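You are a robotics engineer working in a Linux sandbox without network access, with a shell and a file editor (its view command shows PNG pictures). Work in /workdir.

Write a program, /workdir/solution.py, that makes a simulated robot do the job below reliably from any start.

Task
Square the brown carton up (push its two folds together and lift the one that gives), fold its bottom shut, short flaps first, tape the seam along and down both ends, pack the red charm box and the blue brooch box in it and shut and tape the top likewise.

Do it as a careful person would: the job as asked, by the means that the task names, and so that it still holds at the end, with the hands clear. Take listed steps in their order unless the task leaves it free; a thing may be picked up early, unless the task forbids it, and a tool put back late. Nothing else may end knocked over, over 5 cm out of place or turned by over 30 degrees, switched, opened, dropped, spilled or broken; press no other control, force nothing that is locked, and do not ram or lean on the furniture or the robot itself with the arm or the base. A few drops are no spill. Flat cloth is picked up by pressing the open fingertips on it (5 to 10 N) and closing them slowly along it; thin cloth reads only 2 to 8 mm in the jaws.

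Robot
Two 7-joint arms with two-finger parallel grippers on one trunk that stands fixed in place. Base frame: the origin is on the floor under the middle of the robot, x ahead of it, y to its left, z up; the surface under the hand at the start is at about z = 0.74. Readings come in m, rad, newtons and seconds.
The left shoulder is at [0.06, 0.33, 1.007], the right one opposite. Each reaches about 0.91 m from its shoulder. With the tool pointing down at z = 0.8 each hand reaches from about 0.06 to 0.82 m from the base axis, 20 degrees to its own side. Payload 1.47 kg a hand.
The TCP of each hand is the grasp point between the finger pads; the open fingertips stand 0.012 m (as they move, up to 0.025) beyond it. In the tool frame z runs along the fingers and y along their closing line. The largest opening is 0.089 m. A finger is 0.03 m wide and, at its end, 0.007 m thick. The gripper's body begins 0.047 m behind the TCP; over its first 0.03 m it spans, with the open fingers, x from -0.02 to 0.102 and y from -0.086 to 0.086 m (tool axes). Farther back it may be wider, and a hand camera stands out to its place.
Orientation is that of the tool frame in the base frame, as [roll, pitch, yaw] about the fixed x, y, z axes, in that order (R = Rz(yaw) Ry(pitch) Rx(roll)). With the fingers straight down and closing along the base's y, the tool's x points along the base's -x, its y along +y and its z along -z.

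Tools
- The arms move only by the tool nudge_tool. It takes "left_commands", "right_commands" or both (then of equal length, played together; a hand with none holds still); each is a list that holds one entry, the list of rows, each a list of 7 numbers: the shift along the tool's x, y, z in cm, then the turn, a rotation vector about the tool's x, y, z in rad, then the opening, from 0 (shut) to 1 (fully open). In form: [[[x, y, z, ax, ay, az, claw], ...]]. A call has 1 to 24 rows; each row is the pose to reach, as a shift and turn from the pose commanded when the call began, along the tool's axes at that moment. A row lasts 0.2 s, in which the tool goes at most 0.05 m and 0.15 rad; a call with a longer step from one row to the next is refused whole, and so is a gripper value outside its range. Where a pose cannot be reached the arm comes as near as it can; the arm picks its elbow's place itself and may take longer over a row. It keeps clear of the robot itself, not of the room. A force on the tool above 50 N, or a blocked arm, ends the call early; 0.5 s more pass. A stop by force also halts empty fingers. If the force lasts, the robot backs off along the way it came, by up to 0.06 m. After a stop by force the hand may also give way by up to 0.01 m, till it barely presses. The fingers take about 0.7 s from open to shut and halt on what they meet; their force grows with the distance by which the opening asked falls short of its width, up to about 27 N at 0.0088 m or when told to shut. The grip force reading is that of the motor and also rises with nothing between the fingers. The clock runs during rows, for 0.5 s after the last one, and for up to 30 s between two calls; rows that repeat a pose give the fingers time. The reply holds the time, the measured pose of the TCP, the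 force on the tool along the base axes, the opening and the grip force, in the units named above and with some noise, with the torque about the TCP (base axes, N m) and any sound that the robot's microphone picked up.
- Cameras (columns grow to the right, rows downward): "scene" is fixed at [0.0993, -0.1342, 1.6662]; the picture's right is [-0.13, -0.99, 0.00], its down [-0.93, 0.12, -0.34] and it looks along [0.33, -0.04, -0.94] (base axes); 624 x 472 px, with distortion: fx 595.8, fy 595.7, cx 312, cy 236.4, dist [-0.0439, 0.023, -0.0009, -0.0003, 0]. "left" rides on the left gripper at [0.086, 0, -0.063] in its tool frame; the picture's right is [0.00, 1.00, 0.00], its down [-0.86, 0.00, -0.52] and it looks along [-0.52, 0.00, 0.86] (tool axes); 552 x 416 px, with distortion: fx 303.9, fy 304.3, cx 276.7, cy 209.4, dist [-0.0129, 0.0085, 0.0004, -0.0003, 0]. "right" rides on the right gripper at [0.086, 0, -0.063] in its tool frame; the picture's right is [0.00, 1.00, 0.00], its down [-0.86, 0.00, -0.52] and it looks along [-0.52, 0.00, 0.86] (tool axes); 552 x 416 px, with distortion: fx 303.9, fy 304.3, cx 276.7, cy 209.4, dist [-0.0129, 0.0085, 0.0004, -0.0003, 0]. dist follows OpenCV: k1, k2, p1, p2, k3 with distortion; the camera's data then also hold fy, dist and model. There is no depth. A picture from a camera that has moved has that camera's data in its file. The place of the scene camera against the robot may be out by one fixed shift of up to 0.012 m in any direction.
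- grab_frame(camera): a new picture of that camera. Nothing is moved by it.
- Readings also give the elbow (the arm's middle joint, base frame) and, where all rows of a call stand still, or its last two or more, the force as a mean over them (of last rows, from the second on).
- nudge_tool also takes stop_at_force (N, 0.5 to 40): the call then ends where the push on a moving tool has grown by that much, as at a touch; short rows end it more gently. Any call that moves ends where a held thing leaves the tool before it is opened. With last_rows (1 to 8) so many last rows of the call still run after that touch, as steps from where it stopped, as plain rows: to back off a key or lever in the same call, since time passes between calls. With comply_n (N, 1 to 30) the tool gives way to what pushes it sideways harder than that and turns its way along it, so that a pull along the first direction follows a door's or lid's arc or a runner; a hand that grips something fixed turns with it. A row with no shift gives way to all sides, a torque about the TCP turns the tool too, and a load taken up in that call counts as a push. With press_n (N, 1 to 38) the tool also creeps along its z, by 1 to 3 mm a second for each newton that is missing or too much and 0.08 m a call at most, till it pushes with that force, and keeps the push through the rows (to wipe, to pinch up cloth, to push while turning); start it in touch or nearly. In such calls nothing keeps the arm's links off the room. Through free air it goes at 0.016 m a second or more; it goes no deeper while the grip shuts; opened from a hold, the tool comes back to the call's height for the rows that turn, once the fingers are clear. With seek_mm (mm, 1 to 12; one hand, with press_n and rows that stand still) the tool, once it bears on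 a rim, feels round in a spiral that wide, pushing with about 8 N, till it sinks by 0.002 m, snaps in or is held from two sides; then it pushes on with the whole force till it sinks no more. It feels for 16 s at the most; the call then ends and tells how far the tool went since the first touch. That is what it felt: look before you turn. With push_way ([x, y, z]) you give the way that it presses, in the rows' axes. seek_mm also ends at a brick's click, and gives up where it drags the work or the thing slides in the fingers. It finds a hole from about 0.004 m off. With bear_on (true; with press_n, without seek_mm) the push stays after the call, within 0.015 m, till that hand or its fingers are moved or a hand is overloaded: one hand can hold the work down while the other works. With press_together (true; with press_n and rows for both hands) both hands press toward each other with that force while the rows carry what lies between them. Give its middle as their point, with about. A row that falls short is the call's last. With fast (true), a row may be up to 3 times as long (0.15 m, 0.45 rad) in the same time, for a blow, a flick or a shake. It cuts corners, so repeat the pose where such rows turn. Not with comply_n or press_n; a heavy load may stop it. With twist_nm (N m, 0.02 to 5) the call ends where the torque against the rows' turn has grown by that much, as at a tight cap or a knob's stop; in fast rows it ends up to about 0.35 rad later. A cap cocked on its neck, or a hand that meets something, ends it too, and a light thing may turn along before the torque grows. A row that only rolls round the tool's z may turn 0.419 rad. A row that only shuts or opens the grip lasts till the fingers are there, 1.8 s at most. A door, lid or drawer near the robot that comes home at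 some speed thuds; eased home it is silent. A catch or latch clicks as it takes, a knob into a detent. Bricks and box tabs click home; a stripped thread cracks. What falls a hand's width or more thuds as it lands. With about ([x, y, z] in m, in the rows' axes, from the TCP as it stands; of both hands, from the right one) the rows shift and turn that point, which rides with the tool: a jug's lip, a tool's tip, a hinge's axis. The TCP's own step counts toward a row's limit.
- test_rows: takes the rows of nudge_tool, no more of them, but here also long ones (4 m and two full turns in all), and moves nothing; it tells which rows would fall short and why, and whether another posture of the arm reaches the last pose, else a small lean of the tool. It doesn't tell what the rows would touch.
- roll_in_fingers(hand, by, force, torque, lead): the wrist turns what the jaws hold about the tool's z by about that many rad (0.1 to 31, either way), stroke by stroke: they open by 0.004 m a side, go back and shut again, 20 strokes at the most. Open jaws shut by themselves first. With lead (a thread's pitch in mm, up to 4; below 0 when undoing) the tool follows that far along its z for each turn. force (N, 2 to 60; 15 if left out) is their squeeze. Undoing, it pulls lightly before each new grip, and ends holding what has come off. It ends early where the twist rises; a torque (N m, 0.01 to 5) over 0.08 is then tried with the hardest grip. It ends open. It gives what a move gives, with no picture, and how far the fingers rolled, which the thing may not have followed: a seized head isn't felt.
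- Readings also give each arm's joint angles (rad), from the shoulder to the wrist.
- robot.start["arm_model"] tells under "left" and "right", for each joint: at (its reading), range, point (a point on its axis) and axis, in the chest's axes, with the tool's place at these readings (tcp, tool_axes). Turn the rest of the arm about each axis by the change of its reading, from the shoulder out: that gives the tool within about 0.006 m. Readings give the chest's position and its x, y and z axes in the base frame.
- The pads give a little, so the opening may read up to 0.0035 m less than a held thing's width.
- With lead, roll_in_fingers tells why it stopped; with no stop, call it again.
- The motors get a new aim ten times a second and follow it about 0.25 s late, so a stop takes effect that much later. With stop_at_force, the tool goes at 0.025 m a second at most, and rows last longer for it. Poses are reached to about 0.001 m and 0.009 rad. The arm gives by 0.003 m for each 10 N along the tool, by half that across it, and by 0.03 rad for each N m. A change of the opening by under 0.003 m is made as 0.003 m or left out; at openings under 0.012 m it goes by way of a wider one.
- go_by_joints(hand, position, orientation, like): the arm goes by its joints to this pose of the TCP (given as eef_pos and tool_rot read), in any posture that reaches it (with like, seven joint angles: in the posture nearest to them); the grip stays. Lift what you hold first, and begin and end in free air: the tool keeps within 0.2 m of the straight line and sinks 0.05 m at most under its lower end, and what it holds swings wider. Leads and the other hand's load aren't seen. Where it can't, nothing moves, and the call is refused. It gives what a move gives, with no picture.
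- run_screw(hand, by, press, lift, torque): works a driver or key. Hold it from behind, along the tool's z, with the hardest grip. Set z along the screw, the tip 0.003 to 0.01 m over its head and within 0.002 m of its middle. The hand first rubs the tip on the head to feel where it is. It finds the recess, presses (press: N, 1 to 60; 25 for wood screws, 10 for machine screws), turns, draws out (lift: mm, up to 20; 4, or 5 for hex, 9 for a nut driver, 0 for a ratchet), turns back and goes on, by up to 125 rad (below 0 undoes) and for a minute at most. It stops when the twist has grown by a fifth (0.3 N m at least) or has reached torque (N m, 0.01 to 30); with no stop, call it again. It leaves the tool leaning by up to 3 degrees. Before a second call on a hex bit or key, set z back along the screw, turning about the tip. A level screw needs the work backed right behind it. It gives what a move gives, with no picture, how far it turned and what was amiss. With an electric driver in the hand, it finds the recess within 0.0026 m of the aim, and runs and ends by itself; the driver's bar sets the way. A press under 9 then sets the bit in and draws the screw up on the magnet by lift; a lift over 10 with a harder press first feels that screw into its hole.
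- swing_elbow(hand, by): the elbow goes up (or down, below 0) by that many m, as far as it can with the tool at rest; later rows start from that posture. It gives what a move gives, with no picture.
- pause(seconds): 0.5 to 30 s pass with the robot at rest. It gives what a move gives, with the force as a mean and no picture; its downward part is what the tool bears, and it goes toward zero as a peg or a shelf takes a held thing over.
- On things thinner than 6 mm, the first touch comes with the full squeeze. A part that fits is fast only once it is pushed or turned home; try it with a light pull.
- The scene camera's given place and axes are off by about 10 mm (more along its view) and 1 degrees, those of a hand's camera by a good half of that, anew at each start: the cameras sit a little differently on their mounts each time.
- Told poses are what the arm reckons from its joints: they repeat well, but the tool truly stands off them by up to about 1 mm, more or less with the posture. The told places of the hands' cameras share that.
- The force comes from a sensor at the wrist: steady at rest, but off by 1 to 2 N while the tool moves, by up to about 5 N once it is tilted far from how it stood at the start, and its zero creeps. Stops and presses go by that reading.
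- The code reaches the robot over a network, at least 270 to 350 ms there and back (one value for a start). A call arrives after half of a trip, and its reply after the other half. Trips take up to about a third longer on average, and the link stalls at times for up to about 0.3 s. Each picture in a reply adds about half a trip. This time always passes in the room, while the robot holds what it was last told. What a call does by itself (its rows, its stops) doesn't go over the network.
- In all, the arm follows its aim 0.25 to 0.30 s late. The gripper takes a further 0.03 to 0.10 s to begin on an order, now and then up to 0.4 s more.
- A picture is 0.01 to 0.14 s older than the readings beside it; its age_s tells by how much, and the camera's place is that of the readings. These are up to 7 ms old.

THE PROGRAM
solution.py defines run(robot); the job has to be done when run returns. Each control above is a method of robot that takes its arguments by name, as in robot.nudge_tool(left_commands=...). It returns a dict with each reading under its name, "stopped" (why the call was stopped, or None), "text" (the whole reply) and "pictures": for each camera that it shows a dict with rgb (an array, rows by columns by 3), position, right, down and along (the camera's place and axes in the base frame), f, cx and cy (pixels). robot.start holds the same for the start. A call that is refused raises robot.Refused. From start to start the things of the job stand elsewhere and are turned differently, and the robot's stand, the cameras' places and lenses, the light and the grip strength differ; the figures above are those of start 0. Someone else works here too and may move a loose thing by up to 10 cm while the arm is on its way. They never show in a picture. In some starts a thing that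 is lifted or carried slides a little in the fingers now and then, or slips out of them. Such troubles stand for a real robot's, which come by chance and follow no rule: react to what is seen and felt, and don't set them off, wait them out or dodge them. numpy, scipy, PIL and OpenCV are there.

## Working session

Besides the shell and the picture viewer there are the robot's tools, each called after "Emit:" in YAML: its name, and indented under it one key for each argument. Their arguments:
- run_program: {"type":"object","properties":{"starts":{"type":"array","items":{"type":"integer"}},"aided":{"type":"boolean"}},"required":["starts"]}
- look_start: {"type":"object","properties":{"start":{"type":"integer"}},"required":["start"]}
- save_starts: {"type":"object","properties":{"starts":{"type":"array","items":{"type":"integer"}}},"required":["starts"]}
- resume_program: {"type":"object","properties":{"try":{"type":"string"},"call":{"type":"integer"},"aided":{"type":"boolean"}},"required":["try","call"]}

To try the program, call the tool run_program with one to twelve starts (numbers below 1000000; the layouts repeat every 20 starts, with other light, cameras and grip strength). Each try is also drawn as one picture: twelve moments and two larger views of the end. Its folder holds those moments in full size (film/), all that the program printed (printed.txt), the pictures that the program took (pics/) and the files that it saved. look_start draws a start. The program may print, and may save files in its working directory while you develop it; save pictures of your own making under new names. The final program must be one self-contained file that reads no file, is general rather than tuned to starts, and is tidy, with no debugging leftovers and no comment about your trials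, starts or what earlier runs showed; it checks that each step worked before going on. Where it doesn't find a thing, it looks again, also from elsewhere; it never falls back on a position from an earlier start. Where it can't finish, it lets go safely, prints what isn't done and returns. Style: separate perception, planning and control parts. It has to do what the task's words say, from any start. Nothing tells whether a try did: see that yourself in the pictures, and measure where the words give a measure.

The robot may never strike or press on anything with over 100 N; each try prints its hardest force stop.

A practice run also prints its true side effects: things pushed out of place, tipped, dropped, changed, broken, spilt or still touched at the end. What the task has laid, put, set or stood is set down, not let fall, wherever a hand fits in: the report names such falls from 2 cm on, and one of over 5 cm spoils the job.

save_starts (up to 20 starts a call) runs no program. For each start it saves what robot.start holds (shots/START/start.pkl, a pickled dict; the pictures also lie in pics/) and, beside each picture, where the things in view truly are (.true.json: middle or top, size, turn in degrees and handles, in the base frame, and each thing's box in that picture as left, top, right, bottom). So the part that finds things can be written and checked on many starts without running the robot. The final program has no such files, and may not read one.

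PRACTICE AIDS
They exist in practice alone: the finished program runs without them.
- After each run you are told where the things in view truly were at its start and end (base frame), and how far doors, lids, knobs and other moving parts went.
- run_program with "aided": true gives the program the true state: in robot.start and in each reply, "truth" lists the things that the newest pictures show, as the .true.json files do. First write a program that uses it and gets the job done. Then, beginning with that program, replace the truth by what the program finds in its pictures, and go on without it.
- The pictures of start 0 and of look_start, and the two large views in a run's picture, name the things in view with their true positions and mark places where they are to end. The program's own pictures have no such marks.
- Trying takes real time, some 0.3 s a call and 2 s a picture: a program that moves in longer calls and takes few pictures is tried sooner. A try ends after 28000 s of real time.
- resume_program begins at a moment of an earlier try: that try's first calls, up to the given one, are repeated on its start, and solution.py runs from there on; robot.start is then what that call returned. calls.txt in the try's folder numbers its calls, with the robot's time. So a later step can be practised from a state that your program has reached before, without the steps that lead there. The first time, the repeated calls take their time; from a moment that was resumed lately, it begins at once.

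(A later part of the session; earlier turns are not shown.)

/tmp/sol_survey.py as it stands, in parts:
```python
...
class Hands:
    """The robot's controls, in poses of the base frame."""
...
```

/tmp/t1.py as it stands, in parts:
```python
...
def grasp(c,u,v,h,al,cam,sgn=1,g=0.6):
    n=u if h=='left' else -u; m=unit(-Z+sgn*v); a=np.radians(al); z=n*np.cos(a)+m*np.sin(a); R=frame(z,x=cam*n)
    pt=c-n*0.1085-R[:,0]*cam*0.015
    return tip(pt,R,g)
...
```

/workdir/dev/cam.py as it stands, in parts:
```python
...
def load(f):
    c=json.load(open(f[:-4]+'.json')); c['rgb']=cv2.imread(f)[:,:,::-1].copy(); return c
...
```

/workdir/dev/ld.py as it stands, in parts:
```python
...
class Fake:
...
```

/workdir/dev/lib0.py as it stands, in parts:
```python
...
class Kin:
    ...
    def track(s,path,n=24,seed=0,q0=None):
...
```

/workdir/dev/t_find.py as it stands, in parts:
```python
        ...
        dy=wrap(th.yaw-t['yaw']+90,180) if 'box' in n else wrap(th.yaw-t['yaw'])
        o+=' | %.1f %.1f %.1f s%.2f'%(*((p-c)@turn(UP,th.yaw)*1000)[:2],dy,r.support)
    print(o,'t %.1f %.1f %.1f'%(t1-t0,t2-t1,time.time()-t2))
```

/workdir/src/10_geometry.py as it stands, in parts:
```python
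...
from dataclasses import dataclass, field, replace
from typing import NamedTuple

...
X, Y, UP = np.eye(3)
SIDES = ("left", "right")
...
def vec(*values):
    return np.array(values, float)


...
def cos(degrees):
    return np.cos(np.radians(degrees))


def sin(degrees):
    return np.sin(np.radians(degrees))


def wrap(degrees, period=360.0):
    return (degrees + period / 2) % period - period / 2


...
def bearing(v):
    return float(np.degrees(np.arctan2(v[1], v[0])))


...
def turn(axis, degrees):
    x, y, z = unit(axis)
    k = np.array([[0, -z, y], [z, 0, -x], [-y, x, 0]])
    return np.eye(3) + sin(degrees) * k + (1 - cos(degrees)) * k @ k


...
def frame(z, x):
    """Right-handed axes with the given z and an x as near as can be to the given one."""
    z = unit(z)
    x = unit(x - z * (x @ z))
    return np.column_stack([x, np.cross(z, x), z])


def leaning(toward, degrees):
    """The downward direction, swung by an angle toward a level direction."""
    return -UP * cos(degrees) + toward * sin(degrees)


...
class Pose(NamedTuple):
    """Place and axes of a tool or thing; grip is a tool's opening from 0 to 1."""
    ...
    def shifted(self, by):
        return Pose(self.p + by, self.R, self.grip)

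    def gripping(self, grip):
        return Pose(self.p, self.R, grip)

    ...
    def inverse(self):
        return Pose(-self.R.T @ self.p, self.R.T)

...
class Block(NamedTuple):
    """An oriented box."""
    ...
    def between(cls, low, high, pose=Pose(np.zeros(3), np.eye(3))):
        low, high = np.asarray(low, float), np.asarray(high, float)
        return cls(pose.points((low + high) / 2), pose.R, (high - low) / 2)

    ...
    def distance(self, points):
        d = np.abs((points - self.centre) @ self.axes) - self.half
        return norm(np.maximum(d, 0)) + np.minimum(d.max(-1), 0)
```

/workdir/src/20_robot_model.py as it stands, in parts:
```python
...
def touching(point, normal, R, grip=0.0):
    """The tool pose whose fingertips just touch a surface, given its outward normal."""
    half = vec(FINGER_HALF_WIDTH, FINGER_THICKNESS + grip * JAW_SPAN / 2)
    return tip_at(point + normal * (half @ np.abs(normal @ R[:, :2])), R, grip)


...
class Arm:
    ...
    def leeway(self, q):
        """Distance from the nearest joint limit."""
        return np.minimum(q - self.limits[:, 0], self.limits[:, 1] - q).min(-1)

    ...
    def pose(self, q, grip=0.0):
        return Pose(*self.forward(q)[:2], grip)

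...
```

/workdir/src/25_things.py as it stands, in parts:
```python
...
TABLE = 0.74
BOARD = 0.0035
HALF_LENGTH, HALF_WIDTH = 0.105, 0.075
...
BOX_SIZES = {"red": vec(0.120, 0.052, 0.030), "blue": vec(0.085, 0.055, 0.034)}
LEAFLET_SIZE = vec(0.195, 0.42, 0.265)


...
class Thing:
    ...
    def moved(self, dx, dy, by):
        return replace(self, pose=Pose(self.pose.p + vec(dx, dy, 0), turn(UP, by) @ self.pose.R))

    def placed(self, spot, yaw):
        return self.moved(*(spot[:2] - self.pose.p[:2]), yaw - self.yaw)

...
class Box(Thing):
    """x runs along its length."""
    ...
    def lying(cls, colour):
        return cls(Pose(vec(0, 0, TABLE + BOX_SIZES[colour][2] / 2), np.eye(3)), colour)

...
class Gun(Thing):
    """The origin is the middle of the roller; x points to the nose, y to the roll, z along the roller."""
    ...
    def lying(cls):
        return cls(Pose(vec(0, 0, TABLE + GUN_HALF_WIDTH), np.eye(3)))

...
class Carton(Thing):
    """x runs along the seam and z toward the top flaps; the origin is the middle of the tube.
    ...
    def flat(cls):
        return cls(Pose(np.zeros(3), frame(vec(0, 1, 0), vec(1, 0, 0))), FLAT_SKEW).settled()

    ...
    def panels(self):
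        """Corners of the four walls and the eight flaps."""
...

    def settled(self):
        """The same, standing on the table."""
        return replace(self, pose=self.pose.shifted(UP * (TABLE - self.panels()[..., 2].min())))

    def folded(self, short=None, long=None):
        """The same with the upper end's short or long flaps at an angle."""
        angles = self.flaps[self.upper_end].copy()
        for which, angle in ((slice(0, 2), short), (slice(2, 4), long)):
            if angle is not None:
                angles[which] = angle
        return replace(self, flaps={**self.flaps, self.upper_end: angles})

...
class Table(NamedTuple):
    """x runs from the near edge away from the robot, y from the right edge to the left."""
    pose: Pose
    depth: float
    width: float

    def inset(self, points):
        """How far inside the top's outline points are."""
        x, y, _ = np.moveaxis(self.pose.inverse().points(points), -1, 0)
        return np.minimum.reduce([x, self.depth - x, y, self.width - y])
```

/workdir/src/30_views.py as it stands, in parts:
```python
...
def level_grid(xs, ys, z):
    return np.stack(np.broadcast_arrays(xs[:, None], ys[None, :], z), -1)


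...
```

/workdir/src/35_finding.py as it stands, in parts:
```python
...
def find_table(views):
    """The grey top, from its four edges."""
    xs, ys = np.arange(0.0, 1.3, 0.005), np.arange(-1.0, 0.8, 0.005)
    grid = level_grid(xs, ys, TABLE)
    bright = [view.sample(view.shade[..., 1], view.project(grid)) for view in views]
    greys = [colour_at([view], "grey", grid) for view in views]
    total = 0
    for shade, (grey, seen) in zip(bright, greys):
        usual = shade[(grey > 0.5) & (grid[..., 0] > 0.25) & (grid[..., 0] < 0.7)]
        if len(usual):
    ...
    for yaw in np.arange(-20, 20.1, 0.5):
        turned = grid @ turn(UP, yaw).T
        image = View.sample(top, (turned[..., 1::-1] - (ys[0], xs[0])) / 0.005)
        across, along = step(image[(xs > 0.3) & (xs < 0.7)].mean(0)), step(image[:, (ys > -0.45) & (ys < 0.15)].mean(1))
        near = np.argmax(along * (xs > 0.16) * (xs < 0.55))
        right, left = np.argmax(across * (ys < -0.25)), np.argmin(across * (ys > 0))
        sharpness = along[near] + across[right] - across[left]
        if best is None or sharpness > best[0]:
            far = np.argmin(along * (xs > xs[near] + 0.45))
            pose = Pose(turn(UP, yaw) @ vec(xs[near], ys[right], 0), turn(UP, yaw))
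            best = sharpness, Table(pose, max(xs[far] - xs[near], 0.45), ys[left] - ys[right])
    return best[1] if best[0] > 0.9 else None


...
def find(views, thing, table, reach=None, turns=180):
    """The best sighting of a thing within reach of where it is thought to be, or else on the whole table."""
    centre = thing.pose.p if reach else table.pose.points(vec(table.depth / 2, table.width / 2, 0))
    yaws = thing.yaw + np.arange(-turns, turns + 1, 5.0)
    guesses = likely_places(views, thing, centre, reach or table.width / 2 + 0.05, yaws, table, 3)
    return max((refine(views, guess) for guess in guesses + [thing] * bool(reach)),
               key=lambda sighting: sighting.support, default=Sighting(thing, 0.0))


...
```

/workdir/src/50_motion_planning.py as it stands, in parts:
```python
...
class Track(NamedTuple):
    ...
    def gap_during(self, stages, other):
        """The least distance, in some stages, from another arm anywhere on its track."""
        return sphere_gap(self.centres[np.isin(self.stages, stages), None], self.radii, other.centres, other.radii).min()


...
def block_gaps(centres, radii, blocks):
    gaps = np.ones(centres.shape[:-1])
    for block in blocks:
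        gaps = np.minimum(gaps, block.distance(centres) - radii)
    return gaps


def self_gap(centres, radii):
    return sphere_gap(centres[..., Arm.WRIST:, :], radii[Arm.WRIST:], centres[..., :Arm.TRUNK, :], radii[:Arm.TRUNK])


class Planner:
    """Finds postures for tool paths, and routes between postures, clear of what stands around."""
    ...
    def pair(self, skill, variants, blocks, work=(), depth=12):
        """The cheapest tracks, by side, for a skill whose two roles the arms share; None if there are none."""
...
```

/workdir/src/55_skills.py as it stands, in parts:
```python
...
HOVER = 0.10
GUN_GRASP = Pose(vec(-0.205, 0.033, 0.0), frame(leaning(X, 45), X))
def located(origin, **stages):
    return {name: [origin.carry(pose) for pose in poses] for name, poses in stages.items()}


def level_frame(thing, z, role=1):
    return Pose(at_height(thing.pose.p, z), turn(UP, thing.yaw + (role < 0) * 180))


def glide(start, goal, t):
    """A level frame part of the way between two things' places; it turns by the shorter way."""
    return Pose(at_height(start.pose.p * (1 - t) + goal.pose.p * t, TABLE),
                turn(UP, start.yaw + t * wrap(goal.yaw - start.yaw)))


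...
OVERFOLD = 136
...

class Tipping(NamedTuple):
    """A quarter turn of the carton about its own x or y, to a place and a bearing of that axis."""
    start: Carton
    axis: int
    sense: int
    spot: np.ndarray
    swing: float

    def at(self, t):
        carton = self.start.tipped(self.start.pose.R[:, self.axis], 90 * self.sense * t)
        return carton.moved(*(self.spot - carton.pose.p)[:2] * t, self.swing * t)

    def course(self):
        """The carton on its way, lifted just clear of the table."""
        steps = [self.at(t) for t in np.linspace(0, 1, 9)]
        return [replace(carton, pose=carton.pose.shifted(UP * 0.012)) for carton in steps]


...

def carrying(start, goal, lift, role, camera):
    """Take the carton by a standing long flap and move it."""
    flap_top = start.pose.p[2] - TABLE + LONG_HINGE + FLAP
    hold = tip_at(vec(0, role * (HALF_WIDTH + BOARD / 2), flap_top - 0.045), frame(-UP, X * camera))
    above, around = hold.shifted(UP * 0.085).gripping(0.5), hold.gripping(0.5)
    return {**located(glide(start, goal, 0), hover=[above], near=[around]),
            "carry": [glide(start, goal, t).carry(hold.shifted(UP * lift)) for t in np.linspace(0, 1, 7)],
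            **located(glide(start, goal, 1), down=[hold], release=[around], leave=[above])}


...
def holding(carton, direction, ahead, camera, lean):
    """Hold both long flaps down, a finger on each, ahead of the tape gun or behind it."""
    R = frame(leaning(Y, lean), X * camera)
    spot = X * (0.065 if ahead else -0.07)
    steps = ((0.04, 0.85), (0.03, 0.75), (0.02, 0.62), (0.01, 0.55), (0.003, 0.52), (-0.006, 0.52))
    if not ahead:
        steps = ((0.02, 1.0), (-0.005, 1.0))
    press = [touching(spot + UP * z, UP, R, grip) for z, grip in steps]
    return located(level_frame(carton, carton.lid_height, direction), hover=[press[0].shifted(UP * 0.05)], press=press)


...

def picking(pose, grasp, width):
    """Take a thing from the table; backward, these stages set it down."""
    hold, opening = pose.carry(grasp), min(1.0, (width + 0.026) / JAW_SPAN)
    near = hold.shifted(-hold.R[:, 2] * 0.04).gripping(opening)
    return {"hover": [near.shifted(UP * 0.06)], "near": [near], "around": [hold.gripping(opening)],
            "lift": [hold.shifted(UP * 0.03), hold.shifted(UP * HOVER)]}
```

View /workdir/view/a.png

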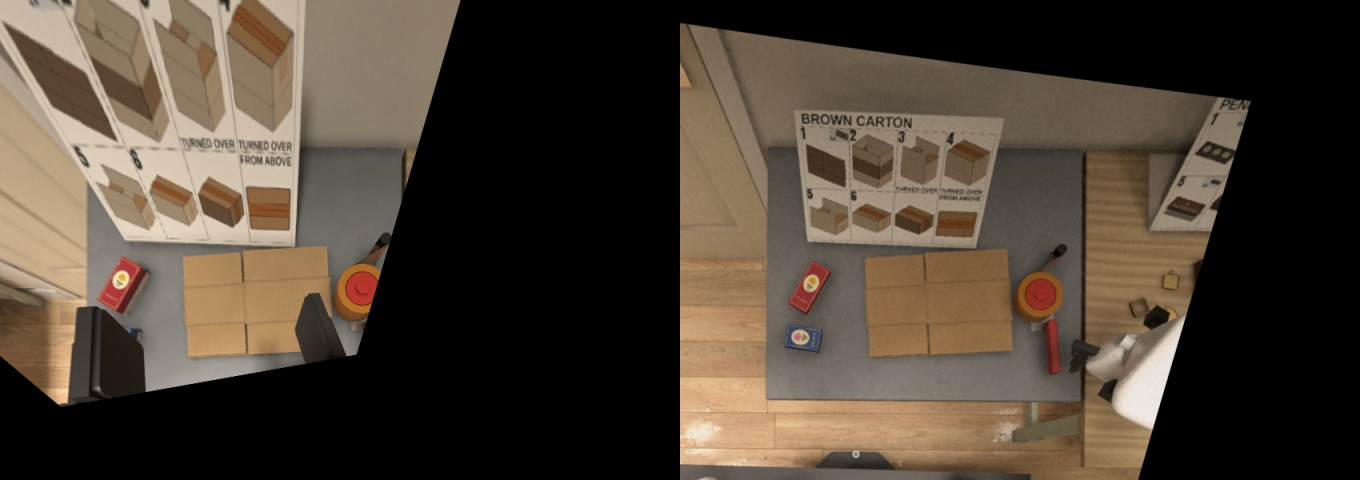

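```bash
cd /workdir; python3 - <<'E'
f='src/10_geometry.py'; s=open(f).read()
s=s.replace("from typing import NamedTuple","from functools import partial\nfrom typing import Callable, NamedTuple")
open(f,'w').write(s)
f='src/25_things.py'; s=open(f).read()
s=s.replace("LEAFLET_SIZE = vec(0.195, 0.42, 0.265)","LEAFLET_SIZE = vec(0.195, 0.42, 0.265)\nTABLE_DEPTH = 0.62")
s=s.replace("    depth: float\n","").replace("self.depth - x","TABLE_DEPTH - x")
s=s.replace('''    def settled(self):''','''    def skin(self):
        """Points all over its panels."""
        a, b = np.meshgrid(np.linspace(0, 1, 6), np.linspace(0, 1, 3))
        corners = self.panels()[:, None, :, :]
        first = corners[..., 0, :]
        return (first + a.reshape(-1, 1) * (corners[..., 4, :] - first)
                + b.reshape(-1, 1) * (corners[..., 1, :] - first)).reshape(-1, 3)

    def settled(self):''')
s=s.rstrip()+'''


ROBOT_STAND = [Block.between((-0.3, -0.6, 0.0), (0.17, 0.6, TABLE)), Block.between((-0.3, -0.12, 0.0), (-0.04, 0.12, 2.0))]


class World:
    """The table, what stands around it, and by name the things that lie on it."""

    def __init__(self, table, leaflet):
        self.table, self.things = table, {}
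        wall = (TABLE_DEPTH, -2, 0), (2, 2, 3)
        next_table = (-0.15, -2, 0), (1, -0.09, TABLE + 0.06)
        next_leaflet = (0.36, -2, 0), (1, -0.13, TABLE + 0.3)
        self.fixtures = ROBOT_STAND + leaflet + [Block.between(*span, table.pose) for span in (wall, next_table, next_leaflet)]

    def blocks(self, *but):
        return self.fixtures + [block for name, thing in self.things.items() if name not in but for block in thing.blocks()]

    def room(self, points, *but):
        """How far clouds of points are from the nearest obstacle."""
        return np.minimum.reduce([block.distance(points).min(-1) for block in self.blocks(*but)])


'''
open(f,'w').write(s)
f='src/35_finding.py'; s=open(f).read()
s=s.replace('''            far = np.argmin(along * (xs > xs[near] + 0.45))
''','').replace("Table(pose, max(xs[far] - xs[near], 0.45), ys[left] - ys[right])","Table(pose, ys[left] - ys[right])").replace("from its four edges","from its near edge and its sides").replace("table.depth / 2","TABLE_DEPTH / 2")
open(f,'w').write(s)

f='src/55_skills.py'; s=open(f).read()
a=s.index("class Tipping"); b=s.index("def carrying")
s=s[:a]+'''def quarter_turn(carton, axis, sense, spot, swing):
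    """The carton along a quarter turn about its own x or y, on the way to a spot and swung about the upright."""
    def at(t):
        tipped = carton.tipped(carton.pose.R[:, axis], 90 * sense * t)
        return tipped.moved(*(spot - tipped.pose.p)[:2] * t, swing * t)
    return [carton] + [at(t) for t in np.linspace(0, 1, 9)]


def tipping(course, axis, sense, role, cone, bias, grip=0.6):
    """Pinch opposite walls between the hands' fingertips, turn the carton just clear of the table and set it down."""
    start, end = course[0].pose, course[-1].pose
    pivot, half = start.R[:, axis], (HALF_LENGTH, HALF_WIDTH)[axis] + BOARD
    inward = -role * pivot
    R = frame(inward * cos(cone) - turn(pivot, bias - 45 * sense) @ UP * sin(cone), -inward)
    touch = start.inverse().carry(touching(start.p - inward * half, -inward, R, grip))

    def hand(pose, press, lift=0.0):
        return pose.carry(touch.shifted(inward @ start.R * press)).shifted(UP * lift)

    return {"hover": [hand(start, -0.03, HOVER)], "near": [hand(start, -0.015)], "pinch": [hand(start, 0.004)],
            "turn": [hand(carton.pose, 0.004, 0.014) for carton in course[1:]], "down": [hand(end, 0.004)],
            "release": [hand(end, -0.02)], "leave": [hand(end, -0.05, HOVER + 0.03)]}


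'''+s[b:]
open(f,'w').write(s)
E
cat > src/60_tactics.py <<'E'
# ======================================================================================
# Planning: who does what, and where the carton is to stand for it
# ======================================================================================

SHORT_FOLD, LONG_FOLD = 152, 102
BOTH_WAYS = (1, -1)


class Plan(NamedTuple):
    """skill gives the skill for the thing as it is seen last; tracks tells each hand's part in it."""
    skill: Callable
    tracks: dict
    goal: Thing = None

    @property
    def cost(self):
        return max(track.cost for track in self.tracks.values())

    def paths(self, thing):
        skill = self.skill(thing)
        return {side: skill(*track.choice) for side, track in self.tracks.items()}


def gun_load(grasp):
    return np.c_[grasp.inverse().points(Gun.SPHERES[:, :3]), Gun.SPHERES[:, 3]]


class Tactics:
    """Each method returns None where there is no way."""

    def __init__(self, planner, world):
        self.planner, self.world = planner, world

    def two_handed(self, carton, skill, variants, goal=None):
        work = carton.blocks() + (goal.blocks() if goal else [])
        tracks = self.planner.pair(skill(carton), list(variants), self.world.blocks("carton"), work)
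        return tracks and Plan(skill, tracks, goal)

    def one_handed(self, thing, skill, choices, goal=None, sides=SIDES, **options):
        found = [Plan(skill, {side: track}, goal) for side in sides for track in self.planner.tracks(
            side, skill(thing), list(choices), self.world.blocks(thing.name), thing.blocks(), **options)[:1]]
        return min(found, key=lambda plan: plan.cost, default=None)

    def passes(self, course, margin=0.008):
        """Whether the carton keeps clear of everything on a course, or at least comes no nearer."""
        room = self.world.room(np.array([carton.skin() for carton in course]), "carton")
        return room.min() > min(margin, room[0] - 0.002)

    def slides(self, start, goal):
        level = glide(start, goal, 0).inverse()
        return [replace(start, pose=glide(start, goal, t).carry(level.carry(start.pose))) for t in np.linspace(0, 1, 7)]

    def drag(self, carton, goal):
        if not self.passes(self.slides(carton, goal)):
            return None
        spots = ((0.15, 0.0), (0.14, 0.095), (0.14, -0.095))
        plans = [self.two_handed(carton, lambda seen: partial(dragging, seen, goal),
                                 itertools.product([spot], (0, 20), (0, 90, -90)), goal) for spot in spots]
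        return min(filter(None, plans), key=lambda plan: plan.cost, default=None)

    def square(self, carton):
        origin = carton.pose.shifted(-carton.pose.R[:, 0] * HALF_WIDTH * cos(carton.skew))
        opened = [replace(carton, skew=skew, pose=origin.shifted(origin.R[:, 0] * HALF_WIDTH * cos(skew))).settled()
                  for skew in (OVERFOLD + 4, 86)]
        if self.world.room(opened[0].skin(), "carton") < 0.004:
            return None
        plan = self.two_handed(carton, lambda seen: partial(squaring, seen), [(1,), (-1,)])
        return plan and plan._replace(goal=opened[1])

    def tip(self, carton, axis, sense, goal):
        swing = wrap(bearing(goal.pose.R[:, axis]) - bearing(carton.pose.R[:, axis]))
        course = partial(quarter_turn, axis=axis, sense=sense, spot=goal.pose.p, swing=swing)
        if abs(swing) > 80 or not self.passes(course(carton)):
            return None
        return self.two_handed(carton, lambda seen: partial(tipping, course(seen), axis, sense),
                               itertools.product((45, 55), (-20, 0, 20)), goal)

    def carry(self, carton, goal, lift):
        if not self.passes(self.slides(carton, goal)):
            return None
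        return self.one_handed(carton, lambda seen: partial(carrying, seen, goal, lift),
                               list(itertools.product(BOTH_WAYS, BOTH_WAYS)), goal)

    def fold_short(self, carton, deepest=SHORT_FOLD):
        return self.two_handed(carton, lambda seen: partial(folding, seen, False, deepest), [(12,)])

    def fold_long(self, carton):
        return self.two_handed(carton, lambda seen: partial(folding, seen, True, LONG_FOLD), [(28,), (21,)])

    def tape(self, carton, grasp=GUN_GRASP):
        """The gun's plan, and those of the hand that holds the flaps ahead of it and behind it."""
        blocks, work, holds = self.world.blocks("carton", "tape gun"), carton.blocks(), {}
        for gun in self.planner.tracks("right", partial(taping, carton, grasp), [(1,), (-1,)], blocks, work,
                                       gun_load(grasp), seeds=8)[:3]:
            found = []
            for ahead, stages in ((True, ("near", "stick", "rise")), (False, ("corner", "down", "cut", "leave"))):
                key = (*gun.choice, ahead)
                if key not in holds:
                    choices = [(*key, camera, lean) for camera in BOTH_WAYS for lean in (0, 10)]
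                    holds[key] = self.planner.tracks("left", partial(holding, carton), choices, blocks, work)[:8]
                found.append(next((hold for hold in holds[key] if gun.gap_during(stages, hold) > 0.004), None))
            if None not in found:
                return [Plan(lambda seen: partial(taping, seen, grasp), {"right": gun}),
                        *(Plan(lambda seen: partial(holding, seen), {"left": hold}) for hold in found)]
        return None

    def stations(self, carton, yaws, overhang=-0.008):
        """The carton at the places and turns where it stands on the table, clear of everything."""
        table, level = self.world.table, level_frame(carton, 0.0)
        skin = level.inverse().points(carton.skin()[::3])
        spots = table.pose.points(level_grid(np.arange(0.08, 0.3, 0.02), np.arange(0.2, table.width - 0.2, 0.03), 0.0))
        spots, found = spots.reshape(-1, 1, 3), []
        for yaw in yaws:
            points = spots + skin @ turn(UP, yaw).T
            feet = points[:, skin[:, 2] < TABLE + 0.012]
            good = (self.world.room(points, "carton") > 0.02) & (table.inset(feet).min(1) > -overhang)
            found += [carton.placed(spot[0], yaw) for spot in spots[good]]
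        return found
E
cat > dev/wl.py <<'E'
exec(open('/workdir/dev/ld.py').read())
WS=pickle.load(open('/workdir/dev/worlds.pkl','rb'))
H=Hands(Fake(start(0))); P=Planner(H.arms)
def world(s):
    (tp,_,w),lf,th=WS[s]; W=World(Table(Pose(*tp),w),[Block(*b) for b in lf])
    for t in (Carton.flat(),Box.lying('red'),Box.lying('blue'),Gun.lying()): W.things[t.name]=t.placed(*th[t.name])
    return W,Tactics(P,W)
def standing(end):
    return Carton(Pose(np.zeros(3),frame(UP*end,X))).settled()
E
cat > /tmp/t.py <<'E'
exec(open('/workdir/dev/wl.py').read())
for s in range(20):
    W,T=world(s); c=W.things['carton']; t0=time.time(); p=T.square(c); t1=time.time()
    g=T.one_handed(W.things['tape gun'],lambda th:partial(picking,th.pose,GUN_GRASP,0.022),[()],sides=['right'],seeds=8)
    print(s,'square',p and '%.2f %s'%(p.cost,[t.choice for t in p.tracks.values()]),'%.2fs'%(t1-t0),'gun',g and round(g.cost,2))
E
python3 /tmp/t.py
```

```text
0 square None 0.00s gun 1.42
1 square 0.94 [(-1, 1), (1, 1)] 0.12s gun 0.6
2 square None 0.04s gun None
3 square None 0.00s gun 0.73
4 square None 0.07s gun 0.79
5 square None 0.02s gun 1.21
6 square 0.67 [(-1, 1), (1, 1)] 0.12s gun 1.66
7 square None 0.00s gun 0.71
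8 square 1.79 [(-1, 1), (1, 1)] 0.22s gun None
9 square 1.04 [(-1, 1), (1, 1)] 0.18s gun 0.74
10 square None 0.11s gun 0.68
11 square None 0.00s gun 1.02
12 square None 0.00s gun 1.77
13 square None 0.11s gun 1.56
14 square 0.49 [(-1, 1), (1, 1)] 0.18s gun 1.7
15 square 1.14 [(-1, 1), (1, 1)] 0.18s gun 0.79
16 square None 0.11s gun 0.78
17 square None 0.02s gun 2.0
18 square None 0.02s gun 1.08
19 square None 0.11s gun 1.24
```

```bash
cd /workdir; cat > /tmp/t.py <<'E'
exec(open('/workdir/dev/wl.py').read())
arm=H.arms['right']; print(arm.limits.T)
for s in (0,2,6,8,12,13,14,17,5,1):
    W,T=world(s); g=W.things['tape gun']
    for bl in ([],W.blocks('tape gun','carton')):
        tr=P.tracks('right',partial(picking,g.pose,GUN_GRASP,0.022),[()],bl,seeds=40)
        if tr:
            t=tr[0]; gaps=block_gaps(t.centres,t.radii,W.blocks('tape gun','carton'))[:,5:]
            print(s,len(tr),'%.2f'%t.cost,t.q[2].round(1),'lee %.2f'%arm.leeway(t.q).min(),'self %.3f'%self_gap(t.centres,t.radii).min(),'room %.3f'%gaps.min(),gaps.min(0).argmin()+5, 'grip',g.pose.carry(GUN_GRASP).p)
        else: print(s,None,g.pose.carry(GUN_GRASP).p)
E
python3 /tmp/t.py
```

```text
[[-3.054 -2.025 -3.054 -0.052 -3.054 -1.658 -3.054]
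 [ 3.054  2.059  3.054  3.159  3.054  3.107  3.054]]
0 37 1.04 [-0.6  0.7 -0.7  2.7 -1.3 -1.2  0.1] lee 0.43 self 0.125 room 0.059 18 grip [ 0.323 -0.571  0.769]
0 37 1.04 [-0.6  0.7 -0.7  2.7 -1.3 -1.2  0.1] lee 0.43 self 0.125 room 0.059 18 grip [ 0.323 -0.571  0.769]
2 1 1.71 [-1.3  0.5 -0.1  2.9 -1.2 -0.9 -0.3] lee 0.24 self 0.053 room 0.060 18 grip [ 0.325 -0.52   0.769]
2 1 1.71 [-1.3  0.5 -0.1  2.9 -1.2 -0.9 -0.3] lee 0.24 self 0.053 room 0.060 18 grip [ 0.325 -0.52   0.769]
6 24 1.63 [ 0.2  0.1 -0.4  2.7  2.4  0.5 -2.8] lee 0.26 self 0.077 room 0.095 26 grip [ 0.44  -0.398  0.769]
6 24 1.63 [ 0.2  0.1 -0.4  2.7  2.4  0.5 -2.8] lee 0.26 self 0.077 room 0.095 26 grip [ 0.44  -0.398  0.769]
8 2 2.23 [-0.4 -0.   0.1  2.9  2.5  0.5 -2.9] lee 0.12 self 0.022 room 0.092 7 grip [ 0.39  -0.402  0.769]
8 2 2.23 [-0.4 -0.   0.1  2.9  2.5  0.5 -2.9] lee 0.12 self 0.022 room 0.092 7 grip [ 0.39  -0.402  0.769]
12 24 1.72 [-0.1  0.1 -0.5  2.8  2.3  0.6 -2.8] lee 0.23 self 0.041 room 0.093 26 grip [ 0.392 -0.482  0.769]
12 24 1.72 [-0.1  0.1 -0.5  2.8  2.3  0.6 -2.8] lee 0.23 self 0.041 room 0.093 26 grip [ 0.392 -0.482  0.769]
13 29 1.53 [-0.3  0.6 -0.6  2.8 -0.9 -1.1  0.1] lee 0.27 self 0.069 room 0.086 13 grip [ 0.407 -0.481  0.769]
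13 29 1.53 [-0.3  0.6 -0.6  2.8 -0.9 -1.1  0.1] lee 0.27 self 0.069 room 0.086 13 grip [ 0.407 -0.481  0.769]
14 18 1.70 [-0.3  0.5 -0.   2.8 -0.4 -1.  -0.1] lee 0.18 self 0.058 room 0.089 13 grip [ 0.469 -0.376  0.769]
14 18 1.70 [-0.3  0.5 -0.   2.8 -0.4 -1.  -0.1] lee 0.18 self 0.058 room 0.089 13 grip [ 0.469 -0.376  0.769]
17 17 1.84 [-0.   0.1 -0.3  2.7  2.6  0.5 -2.9] lee 0.19 self 0.079 room 0.095 26 grip [ 0.442 -0.422  0.769]
17 17 1.84 [-0.   0.1 -0.3  2.7  2.6  0.5 -2.9] lee 0.19 self 0.079 room 0.095 26 grip [ 0.442 -0.422  0.769]
5 35 1.20 [-0.4  0.5 -0.   2.7 -0.5 -0.9 -0. ] lee 0.30 self 0.094 room 0.090 13 grip [ 0.501 -0.394  0.769]
5 35 1.20 [-0.4  0.5 -0.   2.7 -0.5 -0.9 -0. ] lee 0.30 self 0.094 room 0.090 13 grip [ 0.501 -0.394  0.769]
1 40 0.60 [-0.4  0.5 -0.1  2.1  1.9  0.5 -2.4] lee 0.68 self 0.239 room 0.099 26 grip [ 0.597 -0.528  0.769]
1 40 0.60 [-0.4  0.5 -0.1  2.1  1.9  0.5 -2.4] lee 0.68 self 0.239 room 0.099 26 grip [ 0.597 -0.528  0.769]
```

```bash
cd /workdir; python3 - <<'E'
f='src/55_skills.py'; s=open(f).read()
a=s.index("def picking")
s=s[:a]+'''def gun_taking(gun, tilt):
    """Take the gun by its handle. It hangs nose down till its tail meets the palm, whatever the tilt was."""
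    hold = Pose(GUN_GRASP.p, frame(leaning(X, tilt), X))
    around = hold.gripping(0.55)
    return located(gun.pose, hover=[around.shifted(vec(0.01, 0, 0.085))], around=[around],
                   lift=[hold.shifted(UP * 0.03), hold.shifted(vec(0.04, 0, 0.09 + 0.25 * sin(45 - tilt)))])
'''
open(f,'w').write(s)
E
cat > /tmp/t.py <<'E'
exec(open('/workdir/dev/wl.py').read())
for s in range(20):
    W,T=world(s); o=str(s)
    for dx in (0,-0.07):
      g=W.things['tape gun'].moved(dx,0,0); o+='  |'
      for tilt in (45,35,25):
        tr=P.tracks('right',partial(gun_taking,g),[(tilt,)],W.blocks('tape gun'),seeds=40)
        o+=' %.2f(%d)'%(tr[0].cost,len(tr)) if tr else ' --'
    print(o)
E
python3 /tmp/t.py
cat > /tmp/t2.py <<'E'
exec(open('/workdir/dev/wl.py').read())
for s,end in ((0,-1),(0,1),(1,-1),(1,1),(7,-1),(7,1),(14,-1),(14,1)):
    W,T=world(s); c=standing(end)
    if end==1: c=replace(c,flaps={BOTTOM:np.full(4,90.),TOP:np.zeros(4)}).settled(); del W.things['red box'],W.things['blue box']
    t0=time.time(); st=T.stations(c,np.arange(-200,-100,15)); 
    st=[x for x in st if round((W.table.pose.inverse().points(x.pose.p)[1]-0.2)/0.03)%3==0 and round((W.table.pose.inverse().points(x.pose.p)[0]-0.08)/0.02)%2==0]
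    res=[]
    for x in st:
        p=T.tape(x.folded(90,47))
        if p:
            l=T.fold_long(x); res.append((max(q.cost for q in p),l and round(l.cost,2),[round(q.cost,2) for q in p],W.table.pose.inverse().points(x.pose.p)[:2].round(2),x.pose.p[:2].round(2),round(x.yaw),p[0].tracks['right'].choice))
    res.sort(key=lambda r:r[0]); print(s,end,len(st),len(res),'%.0fs'%(time.time()-t0))
    for r in res[:4]: print('    ',*r[1:])
E
python3 /tmp/t2.py
```

```text
0  | 1.10(38) 1.19(38) 1.10(34)  | 1.34(39) 1.60(39) 1.59(40)
1  | 0.59(39) 0.53(40) 0.44(40)  | 0.61(40) 0.59(40) 0.49(40)
2  | 1.59(24) 2.13(18) 1.70(37)  | 1.87(1) 2.51(1) 2.26(1)
3  | 0.64(39) 1.33(35) 0.72(29)  | 1.10(39) 1.31(35) 1.12(17)
4  | 0.54(36) 0.99(19) 0.56(32)  | 1.29(33) 1.41(24) 2.03(5)
5  | 0.73(33) 2.05(16) 0.68(24)  | 1.68(27) 2.08(15) 2.48(4)
6  | 1.39(36) 1.44(25) 1.77(7)  | 1.94(19) 1.96(5) 1.91(2)
7  | 0.65(38) 1.19(36) 0.68(38)  | 1.02(39) 1.34(36) 1.11(16)
8  | 2.02(16) 2.60(8) 1.82(2)  | -- -- 2.16(1)
9  | 0.71(38) 0.91(36) 0.80(28)  | 1.03(38) 1.40(38) 1.21(39)
10  | 0.65(39) 1.00(37) 0.65(39)  | 0.75(40) 1.12(36) 0.82(21)
11  | 0.61(37) 1.78(22) 0.68(27)  | 1.54(36) 1.50(27) 2.10(5)
12  | 1.57(31) 1.49(26) 1.76(14)  | 2.43(2) 3.38(3) 3.28(4)
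13  | 1.28(40) 1.30(34) 1.32(19)  | 1.92(22) 2.61(7) 1.99(16)
14  | 1.24(34) 1.41(17) 2.08(8)  | 2.11(14) 2.46(5) 1.84(1)
15  | 0.70(39) 0.77(36) 0.70(32)  | 1.04(37) 1.05(39) 0.96(37)
16  | 0.65(40) 1.28(37) 0.89(26)  | 1.29(40) 1.30(33) 1.31(22)
17  | 1.49(31) 1.81(15) 2.49(6)  | 2.04(16) 3.08(2) 2.73(4)
18  | 0.65(38) 1.80(28) 0.80(19)  | 1.46(36) 1.34(30) 1.85(5)
19  | 0.83(38) 1.09(38) 0.88(24)  | 1.32(31) 1.72(36) 1.47(39)
0 -1 52 5 3s
     None [np.float64(0.69), np.float64(0.47), np.float64(0.36)] [0.2  0.47] [ 0.39 -0.18] -140 (1,)
     1.26 [np.float64(0.69), np.float64(0.44), np.float64(0.34)] [0.16 0.47] [ 0.35 -0.18] -140 (1,)
     None [np.float64(0.74), np.float64(0.61), np.float64(0.54)] [0.2  0.38] [ 0.39 -0.27] -155 (1,)
     None [np.float64(0.84), np.float64(0.62), np.float64(0.49)] [0.16 0.38] [ 0.35 -0.27] -155 (1,)
0 1 71 11 6s
     0.53 [np.float64(0.54), np.float64(0.46), np.float64(0.33)] [0.16 0.47] [ 0.35 -0.18] -125 (1,)
     0.59 [np.float64(0.56), np.float64(0.45), np.float64(0.35)] [0.2  0.47] [ 0.39 -0.18] -125 (1,)
     1.09 [np.float64(0.57), np.float64(0.57), np.float64(0.48)] [0.2  0.38] [ 0.39 -0.27] -140 (1,)
     0.65 [np.float64(0.59), np.float64(0.36), np.float64(0.28)] [0.16 0.56] [ 0.36 -0.09] -125 (1,)
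1 -1 72 1 1s
     0.39 [np.float64(2.35), np.float64(0.4), np.float64(0.7)] [0.16 0.56] [ 0.55 -0.06] 175 (1,)
1 1 80 2 2s
     0.38 [np.float64(2.03), np.float64(0.4), np.float64(0.44)] [0.16 0.56] [ 0.55 -0.06] 175 (1,)
     0.41 [np.float64(2.22), np.float64(0.44), np.float64(0.98)] [0.2  0.56] [ 0.59 -0.05] 175 (1,)
7 -1 34 0 1s
7 1 44 1 2s
     0.57 [np.float64(1.64), np.float64(0.45), np.float64(0.45)] [0.16 0.38] [ 0.5  -0.17] -155 (1,)
14 -1 59 6 3s
     0.31 [np.float64(1.15), np.float64(0.32), np.float64(0.31)] [0.2  0.47] [0.5  0.01] 175 (1,)
     0.38 [np.float64(1.81), np.float64(0.31), np.float64(0.26)] [0.16 0.47] [0.46 0.01] 175 (1,)
     0.4 [np.float64(2.27), np.float64(0.41), np.float64(0.96)] [0.24 0.38] [ 0.55 -0.08] 175 (1,)
     0.66 [np.float64(2.65), np.float64(0.44), np.float64(0.43)] [0.16 0.29] [ 0.47 -0.17] -155 (1,)
14 1 81 6 4s
     1.75 [np.float64(1.13), np.float64(0.45), np.float64(0.4)] [0.16 0.29] [ 0.47 -0.17] -140 (1,)
     0.7 [np.float64(1.69), np.float64(0.43), np.float64(0.42)] [0.16 0.29] [ 0.47 -0.17] -155 (1,)
     0.42 [np.float64(1.82), np.float64(0.32), np.float64(0.19)] [0.16 0.56] [0.46 0.1 ] -170 (1,)
     0.36 [np.float64(2.21), np.float64(0.3), np.float64(0.28)] [0.2  0.47] [0.5  0.01] -170 (1,)
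```

```bash
cd /workdir; cat > /tmp/t2.py <<'E'
exec(open('/workdir/dev/wl.py').read())
arm=H.arms['right']
c=standing(-1)
for yaw in range(-260,-99,15):
    o='%4d '%yaw
    for x in (0.40,0.47,0.54,0.61):
        for y in (-0.25,-0.15,-0.05,0.05):
            tr=P.tracks('right',partial(taping,c.placed(vec(x,y),yaw),GUN_GRASP),[(1,)],[],load=gun_load(GUN_GRASP),seeds=12)
            o+=' %.1f'%tr[0].cost if tr else ' ---'
        o+=' |'
    print(o)
for s in (1,7):
    W,T=world(s); res=[]
    for x in T.stations(c,np.arange(-230,-120,8)):
        tr=P.tracks('right',partial(taping,x,GUN_GRASP),[(1,)],W.blocks('carton','tape gun'),x.blocks(),gun_load(GUN_GRASP),seeds=8)
        if tr: res.append((tr[0].cost,x,tr[0]))
    res.sort(key=lambda r:r[0]); print(s,len(res))
    for k,x,t in res[:6]:
        g=block_gaps(t.centres,t.radii,W.blocks('carton','tape gun'))[:,5:]
        print('%.2f'%k,W.table.pose.inverse().points(x.pose.p)[:2].round(2),x.pose.p[:2].round(2),round(x.yaw),'lee %.2f'%arm.leeway(t.q).min(),'elb %.2f'%t.q[:,3].min(),'dq %.2f'%np.abs(np.diff(t.q,axis=0)).max(),'room %.3f'%g.min(),t.q[1].round(1),t.q[-3].round(1))
E
time python3 /tmp/t2.py
```

```text
-260  2.2 1.3 1.0 --- | 1.9 1.7 0.9 --- | --- 1.9 1.5 --- | --- --- --- --- |
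-245  1.8 2.4 2.0 0.9 | 1.9 2.0 --- 1.0 | 1.3 --- --- --- | 1.4 2.3 --- --- |
-230  1.6 1.2 2.1 2.0 | 1.4 1.1 2.1 --- | 1.1 1.0 --- --- | 0.9 1.2 --- --- |
-215  --- 1.3 1.1 1.4 | --- 1.4 1.0 1.1 | 2.2 1.1 0.9 --- | 1.3 0.8 1.1 --- |
-200  --- --- 1.4 0.9 | --- --- 1.3 0.9 | --- 2.1 0.9 0.8 | --- 2.0 1.9 --- |
-185  --- --- --- 1.2 | --- --- 2.8 1.0 | --- --- 1.9 --- | --- --- --- --- |
-170  2.3 --- --- 2.6 | 1.6 --- --- 2.7 | --- --- --- --- | --- --- --- --- |
-155  0.7 1.7 --- --- | --- 3.0 --- --- | --- --- --- --- | --- --- --- --- |
-140  0.7 0.7 2.0 --- | --- --- --- --- | --- --- --- --- | --- --- --- --- |
-125  0.8 1.6 --- --- | --- --- --- --- | --- --- --- --- | --- --- --- --- |
-110  1.3 --- --- --- | --- --- --- --- | --- --- --- --- | --- --- --- --- |
1 130
0.88 [0.22 0.53] [ 0.61 -0.08] 154 lee 0.46 elb 0.88 dq 0.46 room 0.030 [0.1 0.5 0.  1.3 0.8 0.9 1.8] [ 0.2 -0.4  0.6  2.6  0.4 -0.   2.3]
0.92 [0.22 0.5 ] [ 0.62 -0.11] 154 lee 0.46 elb 0.86 dq 0.48 room 0.030 [-0.1  0.5  0.2  1.3  0.7  0.9  1.8] [ 0.2 -0.5  0.6  2.6  0.9  0.   1.8]
0.93 [0.2  0.53] [ 0.59 -0.08] 154 lee 0.42 elb 1.06 dq 0.43 room 0.031 [0.1 0.4 0.  1.5 0.8 0.9 1.7] [ 0.2 -0.5  0.6  2.7  0.5 -0.   2.3]
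0.97 [0.2 0.5] [ 0.6  -0.11] 154 lee 0.42 elb 1.04 dq 0.41 room 0.029 [-0.1  0.4  0.2  1.5  0.7  0.9  1.7] [ 0.2 -0.6  0.7  2.7  0.9  0.   1.8]
1.01 [0.22 0.41] [ 0.63 -0.2 ] 146 lee 0.41 elb 0.99 dq 0.43 room 0.028 [-0.2  0.4  0.2  1.4  0.7  0.9  1.7] [ 0.1 -0.6  0.6  2.7  0.9  0.   1.8]
1.04 [0.24 0.44] [ 0.64 -0.17] 146 lee 0.43 elb 0.86 dq 0.55 room 0.040 [ 0.1  0.5 -0.2  1.3  0.9  1.   1.7] [ 0.2 -0.4  0.5  2.6  0.1 -0.1  2.5]
7 77
1.36 [0.18 0.47] [ 0.51 -0.08] 154 lee 0.33 elb 1.51 dq 0.41 room 0.035 [ 0.2  0.1 -0.1  1.8  0.9  0.8  1.7] [ 0.3 -0.8  0.7  2.8  0.5  0.1  2.4]
1.40 [0.16 0.41] [ 0.5  -0.14] 146 lee 0.33 elb 1.71 dq 0.37 room 0.029 [-0.  -0.   0.   2.   0.9  0.8  1.6] [ 0.2 -1.1  0.9  2.8  0.8  0.3  2.4]
1.43 [0.18 0.41] [ 0.52 -0.14] 146 lee 0.31 elb 1.64 dq 0.41 room 0.031 [ 0.2  0.  -0.2  1.9  0.9  0.8  1.7] [ 0.2 -0.9  0.8  2.8  0.5  0.2  2.5]
1.45 [0.18 0.44] [ 0.51 -0.11] 154 lee 0.32 elb 1.51 dq 0.33 room 0.034 [-0.1  0.1  0.2  1.8  0.8  0.9  1.6] [ 0.2 -1.   0.9  2.8  1.1  0.3  2. ]
1.52 [0.14 0.41] [ 0.48 -0.14] 146 lee 0.32 elb 1.79 dq 0.36 room 0.026 [ 0.  -0.1  0.   2.1  0.9  0.8  1.6] [ 0.2 -1.2  0.9  2.8  0.8  0.4  2.4]
1.54 [0.18 0.47] [ 0.51 -0.08] 162 lee 0.31 elb 1.37 dq 0.39 room 0.034 [-0.3  0.2  0.5  1.7  0.7  0.9  1.6] [ 0.1 -1.1  0.9  2.8  1.4  0.5  1.6]
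real	0m28.465s
user	0m28.417s
sys	0m0.152s
```

```bash
cd /workdir; cat > /tmp/t2.py <<'E'
exec(open('/workdir/dev/wl.py').read())
k=lambda p: p.cost if p else 9
for s in map(int,sys.argv[1:]):
  for end in (-1,1):
    W,T=world(s); c=standing(end)
    if end==1: c=replace(c,flaps={BOTTOM:np.full(4,90.),TOP:np.zeros(4)}).settled(); del W.things['red box'],W.things['blue box']
    t0=time.time(); st=T.stations(c,np.arange(-180,0,10)); rng=np.random.default_rng(0); st=[st[i] for i in rng.permutation(len(st))[:450]]
    res=[]
    for x in st:
        p=T.tape(x.folded(90,47))
        if p: res.append((max(max(map(k,p)),k(T.fold_long(x))),k(T.fold_short(x)),'%.1f %.1f %.1f'%tuple(map(k,p)),W.table.pose.inverse().points(x.pose.p)[:2].round(2),x.pose.p[:2].round(2),round(x.yaw),p[0].tracks['right'].choice))
    res.sort(key=lambda r:r[0]); print(s,end,len(st),'ok',sum(r[0]<9 for r in res),'%.0fs'%(time.time()-t0))
    for r in res[:2]+sorted(res,key=lambda r:max(r[:2]))[:1]: print('    %.2f short %.2f |'%r[:2],*r[2:])
E
(python3 /tmp/t2.py 0 1 7 > /tmp/o1 & python3 /tmp/t2.py 14 2 17 > /tmp/o2; wait); cat /tmp/o1 /tmp/o2
```

```text
0 -1 450 ok 11 35s
    1.26 short 9.00 | 0.7 0.4 0.3 [0.16 0.47] [ 0.35 -0.18] -140 (1,)
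    1.44 short 9.00 | 0.8 0.6 0.6 [0.2  0.38] [ 0.39 -0.27] -160 (1,)
    1.26 short 9.00 | 0.7 0.4 0.3 [0.16 0.47] [ 0.35 -0.18] -140 (1,)
0 1 450 ok 37 42s
    0.56 short 9.00 | 0.5 0.5 0.4 [0.18 0.41] [ 0.37 -0.24] -130 (1,)
    0.56 short 9.00 | 0.6 0.5 0.4 [0.16 0.44] [ 0.35 -0.21] -130 (1,)
    0.56 short 9.00 | 0.5 0.5 0.4 [0.18 0.41] [ 0.37 -0.24] -130 (1,)
1 -1 450 ok 0 13s
1 1 450 ok 6 12s
    1.82 short 9.00 | 1.8 0.4 0.4 [0.16 0.59] [ 0.55 -0.03] -180 (1,)
    2.05 short 9.00 | 2.0 0.4 0.7 [0.16 0.53] [ 0.55 -0.09] -10 (-1,)
    1.82 short 9.00 | 1.8 0.4 0.4 [0.16 0.59] [ 0.55 -0.03] -180 (1,)
7 -1 450 ok 8 24s
    2.10 short 9.00 | 2.1 0.5 0.6 [0.14 0.35] [ 0.48 -0.2 ] -160 (1,)
    2.12 short 9.00 | 2.1 0.5 1.2 [0.14 0.35] [ 0.48 -0.2 ] -170 (1,)
    2.10 short 9.00 | 2.1 0.5 0.6 [0.14 0.35] [ 0.48 -0.2 ] -160 (1,)
7 1 450 ok 16 26s
    1.31 short 9.00 | 1.3 0.5 1.1 [0.16 0.32] [ 0.5  -0.23] -160 (1,)
    1.47 short 9.00 | 1.5 0.4 0.4 [0.14 0.41] [ 0.48 -0.14] -150 (1,)
    1.31 short 9.00 | 1.3 0.5 1.1 [0.16 0.32] [ 0.5  -0.23] -160 (1,)
14 -1 450 ok 19 27s
    1.24 short 9.00 | 1.2 0.4 0.4 [0.2  0.44] [ 0.51 -0.02] -10 (-1,)
    1.25 short 9.00 | 1.2 0.3 0.2 [0.18 0.53] [0.48 0.07] -180 (1,)
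    1.24 short 9.00 | 1.2 0.4 0.4 [0.2  0.44] [ 0.51 -0.02] -10 (-1,)
14 1 450 ok 25 27s
    1.36 short 9.00 | 1.4 0.4 0.4 [0.14 0.29] [ 0.45 -0.17] -150 (1,)
    1.44 short 9.00 | 1.4 0.5 0.4 [0.18 0.29] [ 0.49 -0.17] -150 (1,)
    1.36 short 9.00 | 1.4 0.4 0.4 [0.14 0.29] [ 0.45 -0.17] -150 (1,)
2 -1 450 ok 29 37s
    0.66 short 9.00 | 0.7 0.4 0.3 [0.14 0.44] [ 0.35 -0.16] -130 (1,)
    0.73 short 9.00 | 0.7 0.4 0.3 [0.16 0.5 ] [ 0.38 -0.1 ] -130 (1,)
    0.66 short 9.00 | 0.7 0.4 0.3 [0.14 0.44] [ 0.35 -0.16] -130 (1,)
2 1 450 ok 37 43s
    0.56 short 9.00 | 0.6 0.5 0.4 [0.16 0.41] [ 0.37 -0.19] -130 (1,)
    0.56 short 9.00 | 0.6 0.5 0.4 [0.14 0.38] [ 0.34 -0.22] -130 (1,)
    0.56 short 9.00 | 0.6 0.5 0.4 [0.16 0.41] [ 0.37 -0.19] -130 (1,)
17 -1 450 ok 19 28s
    1.20 short 9.00 | 1.0 0.6 0.9 [0.14 0.26] [ 0.44 -0.25] -160 (1,)
    1.67 short 9.00 | 1.7 0.4 0.4 [0.14 0.35] [ 0.45 -0.16] -150 (1,)
    1.20 short 9.00 | 1.0 0.6 0.9 [0.14 0.26] [ 0.44 -0.25] -160 (1,)
17 1 450 ok 20 27s
    1.51 short 9.00 | 1.5 0.5 0.9 [0.2  0.29] [ 0.5  -0.22] -160 (1,)
    1.75 short 9.00 | 1.1 0.5 0.5 [0.18 0.32] [ 0.49 -0.19] -150 (1,)
    1.51 short 9.00 | 1.5 0.5 0.9 [0.2  0.29] [ 0.5  -0.22] -160 (1,)
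```

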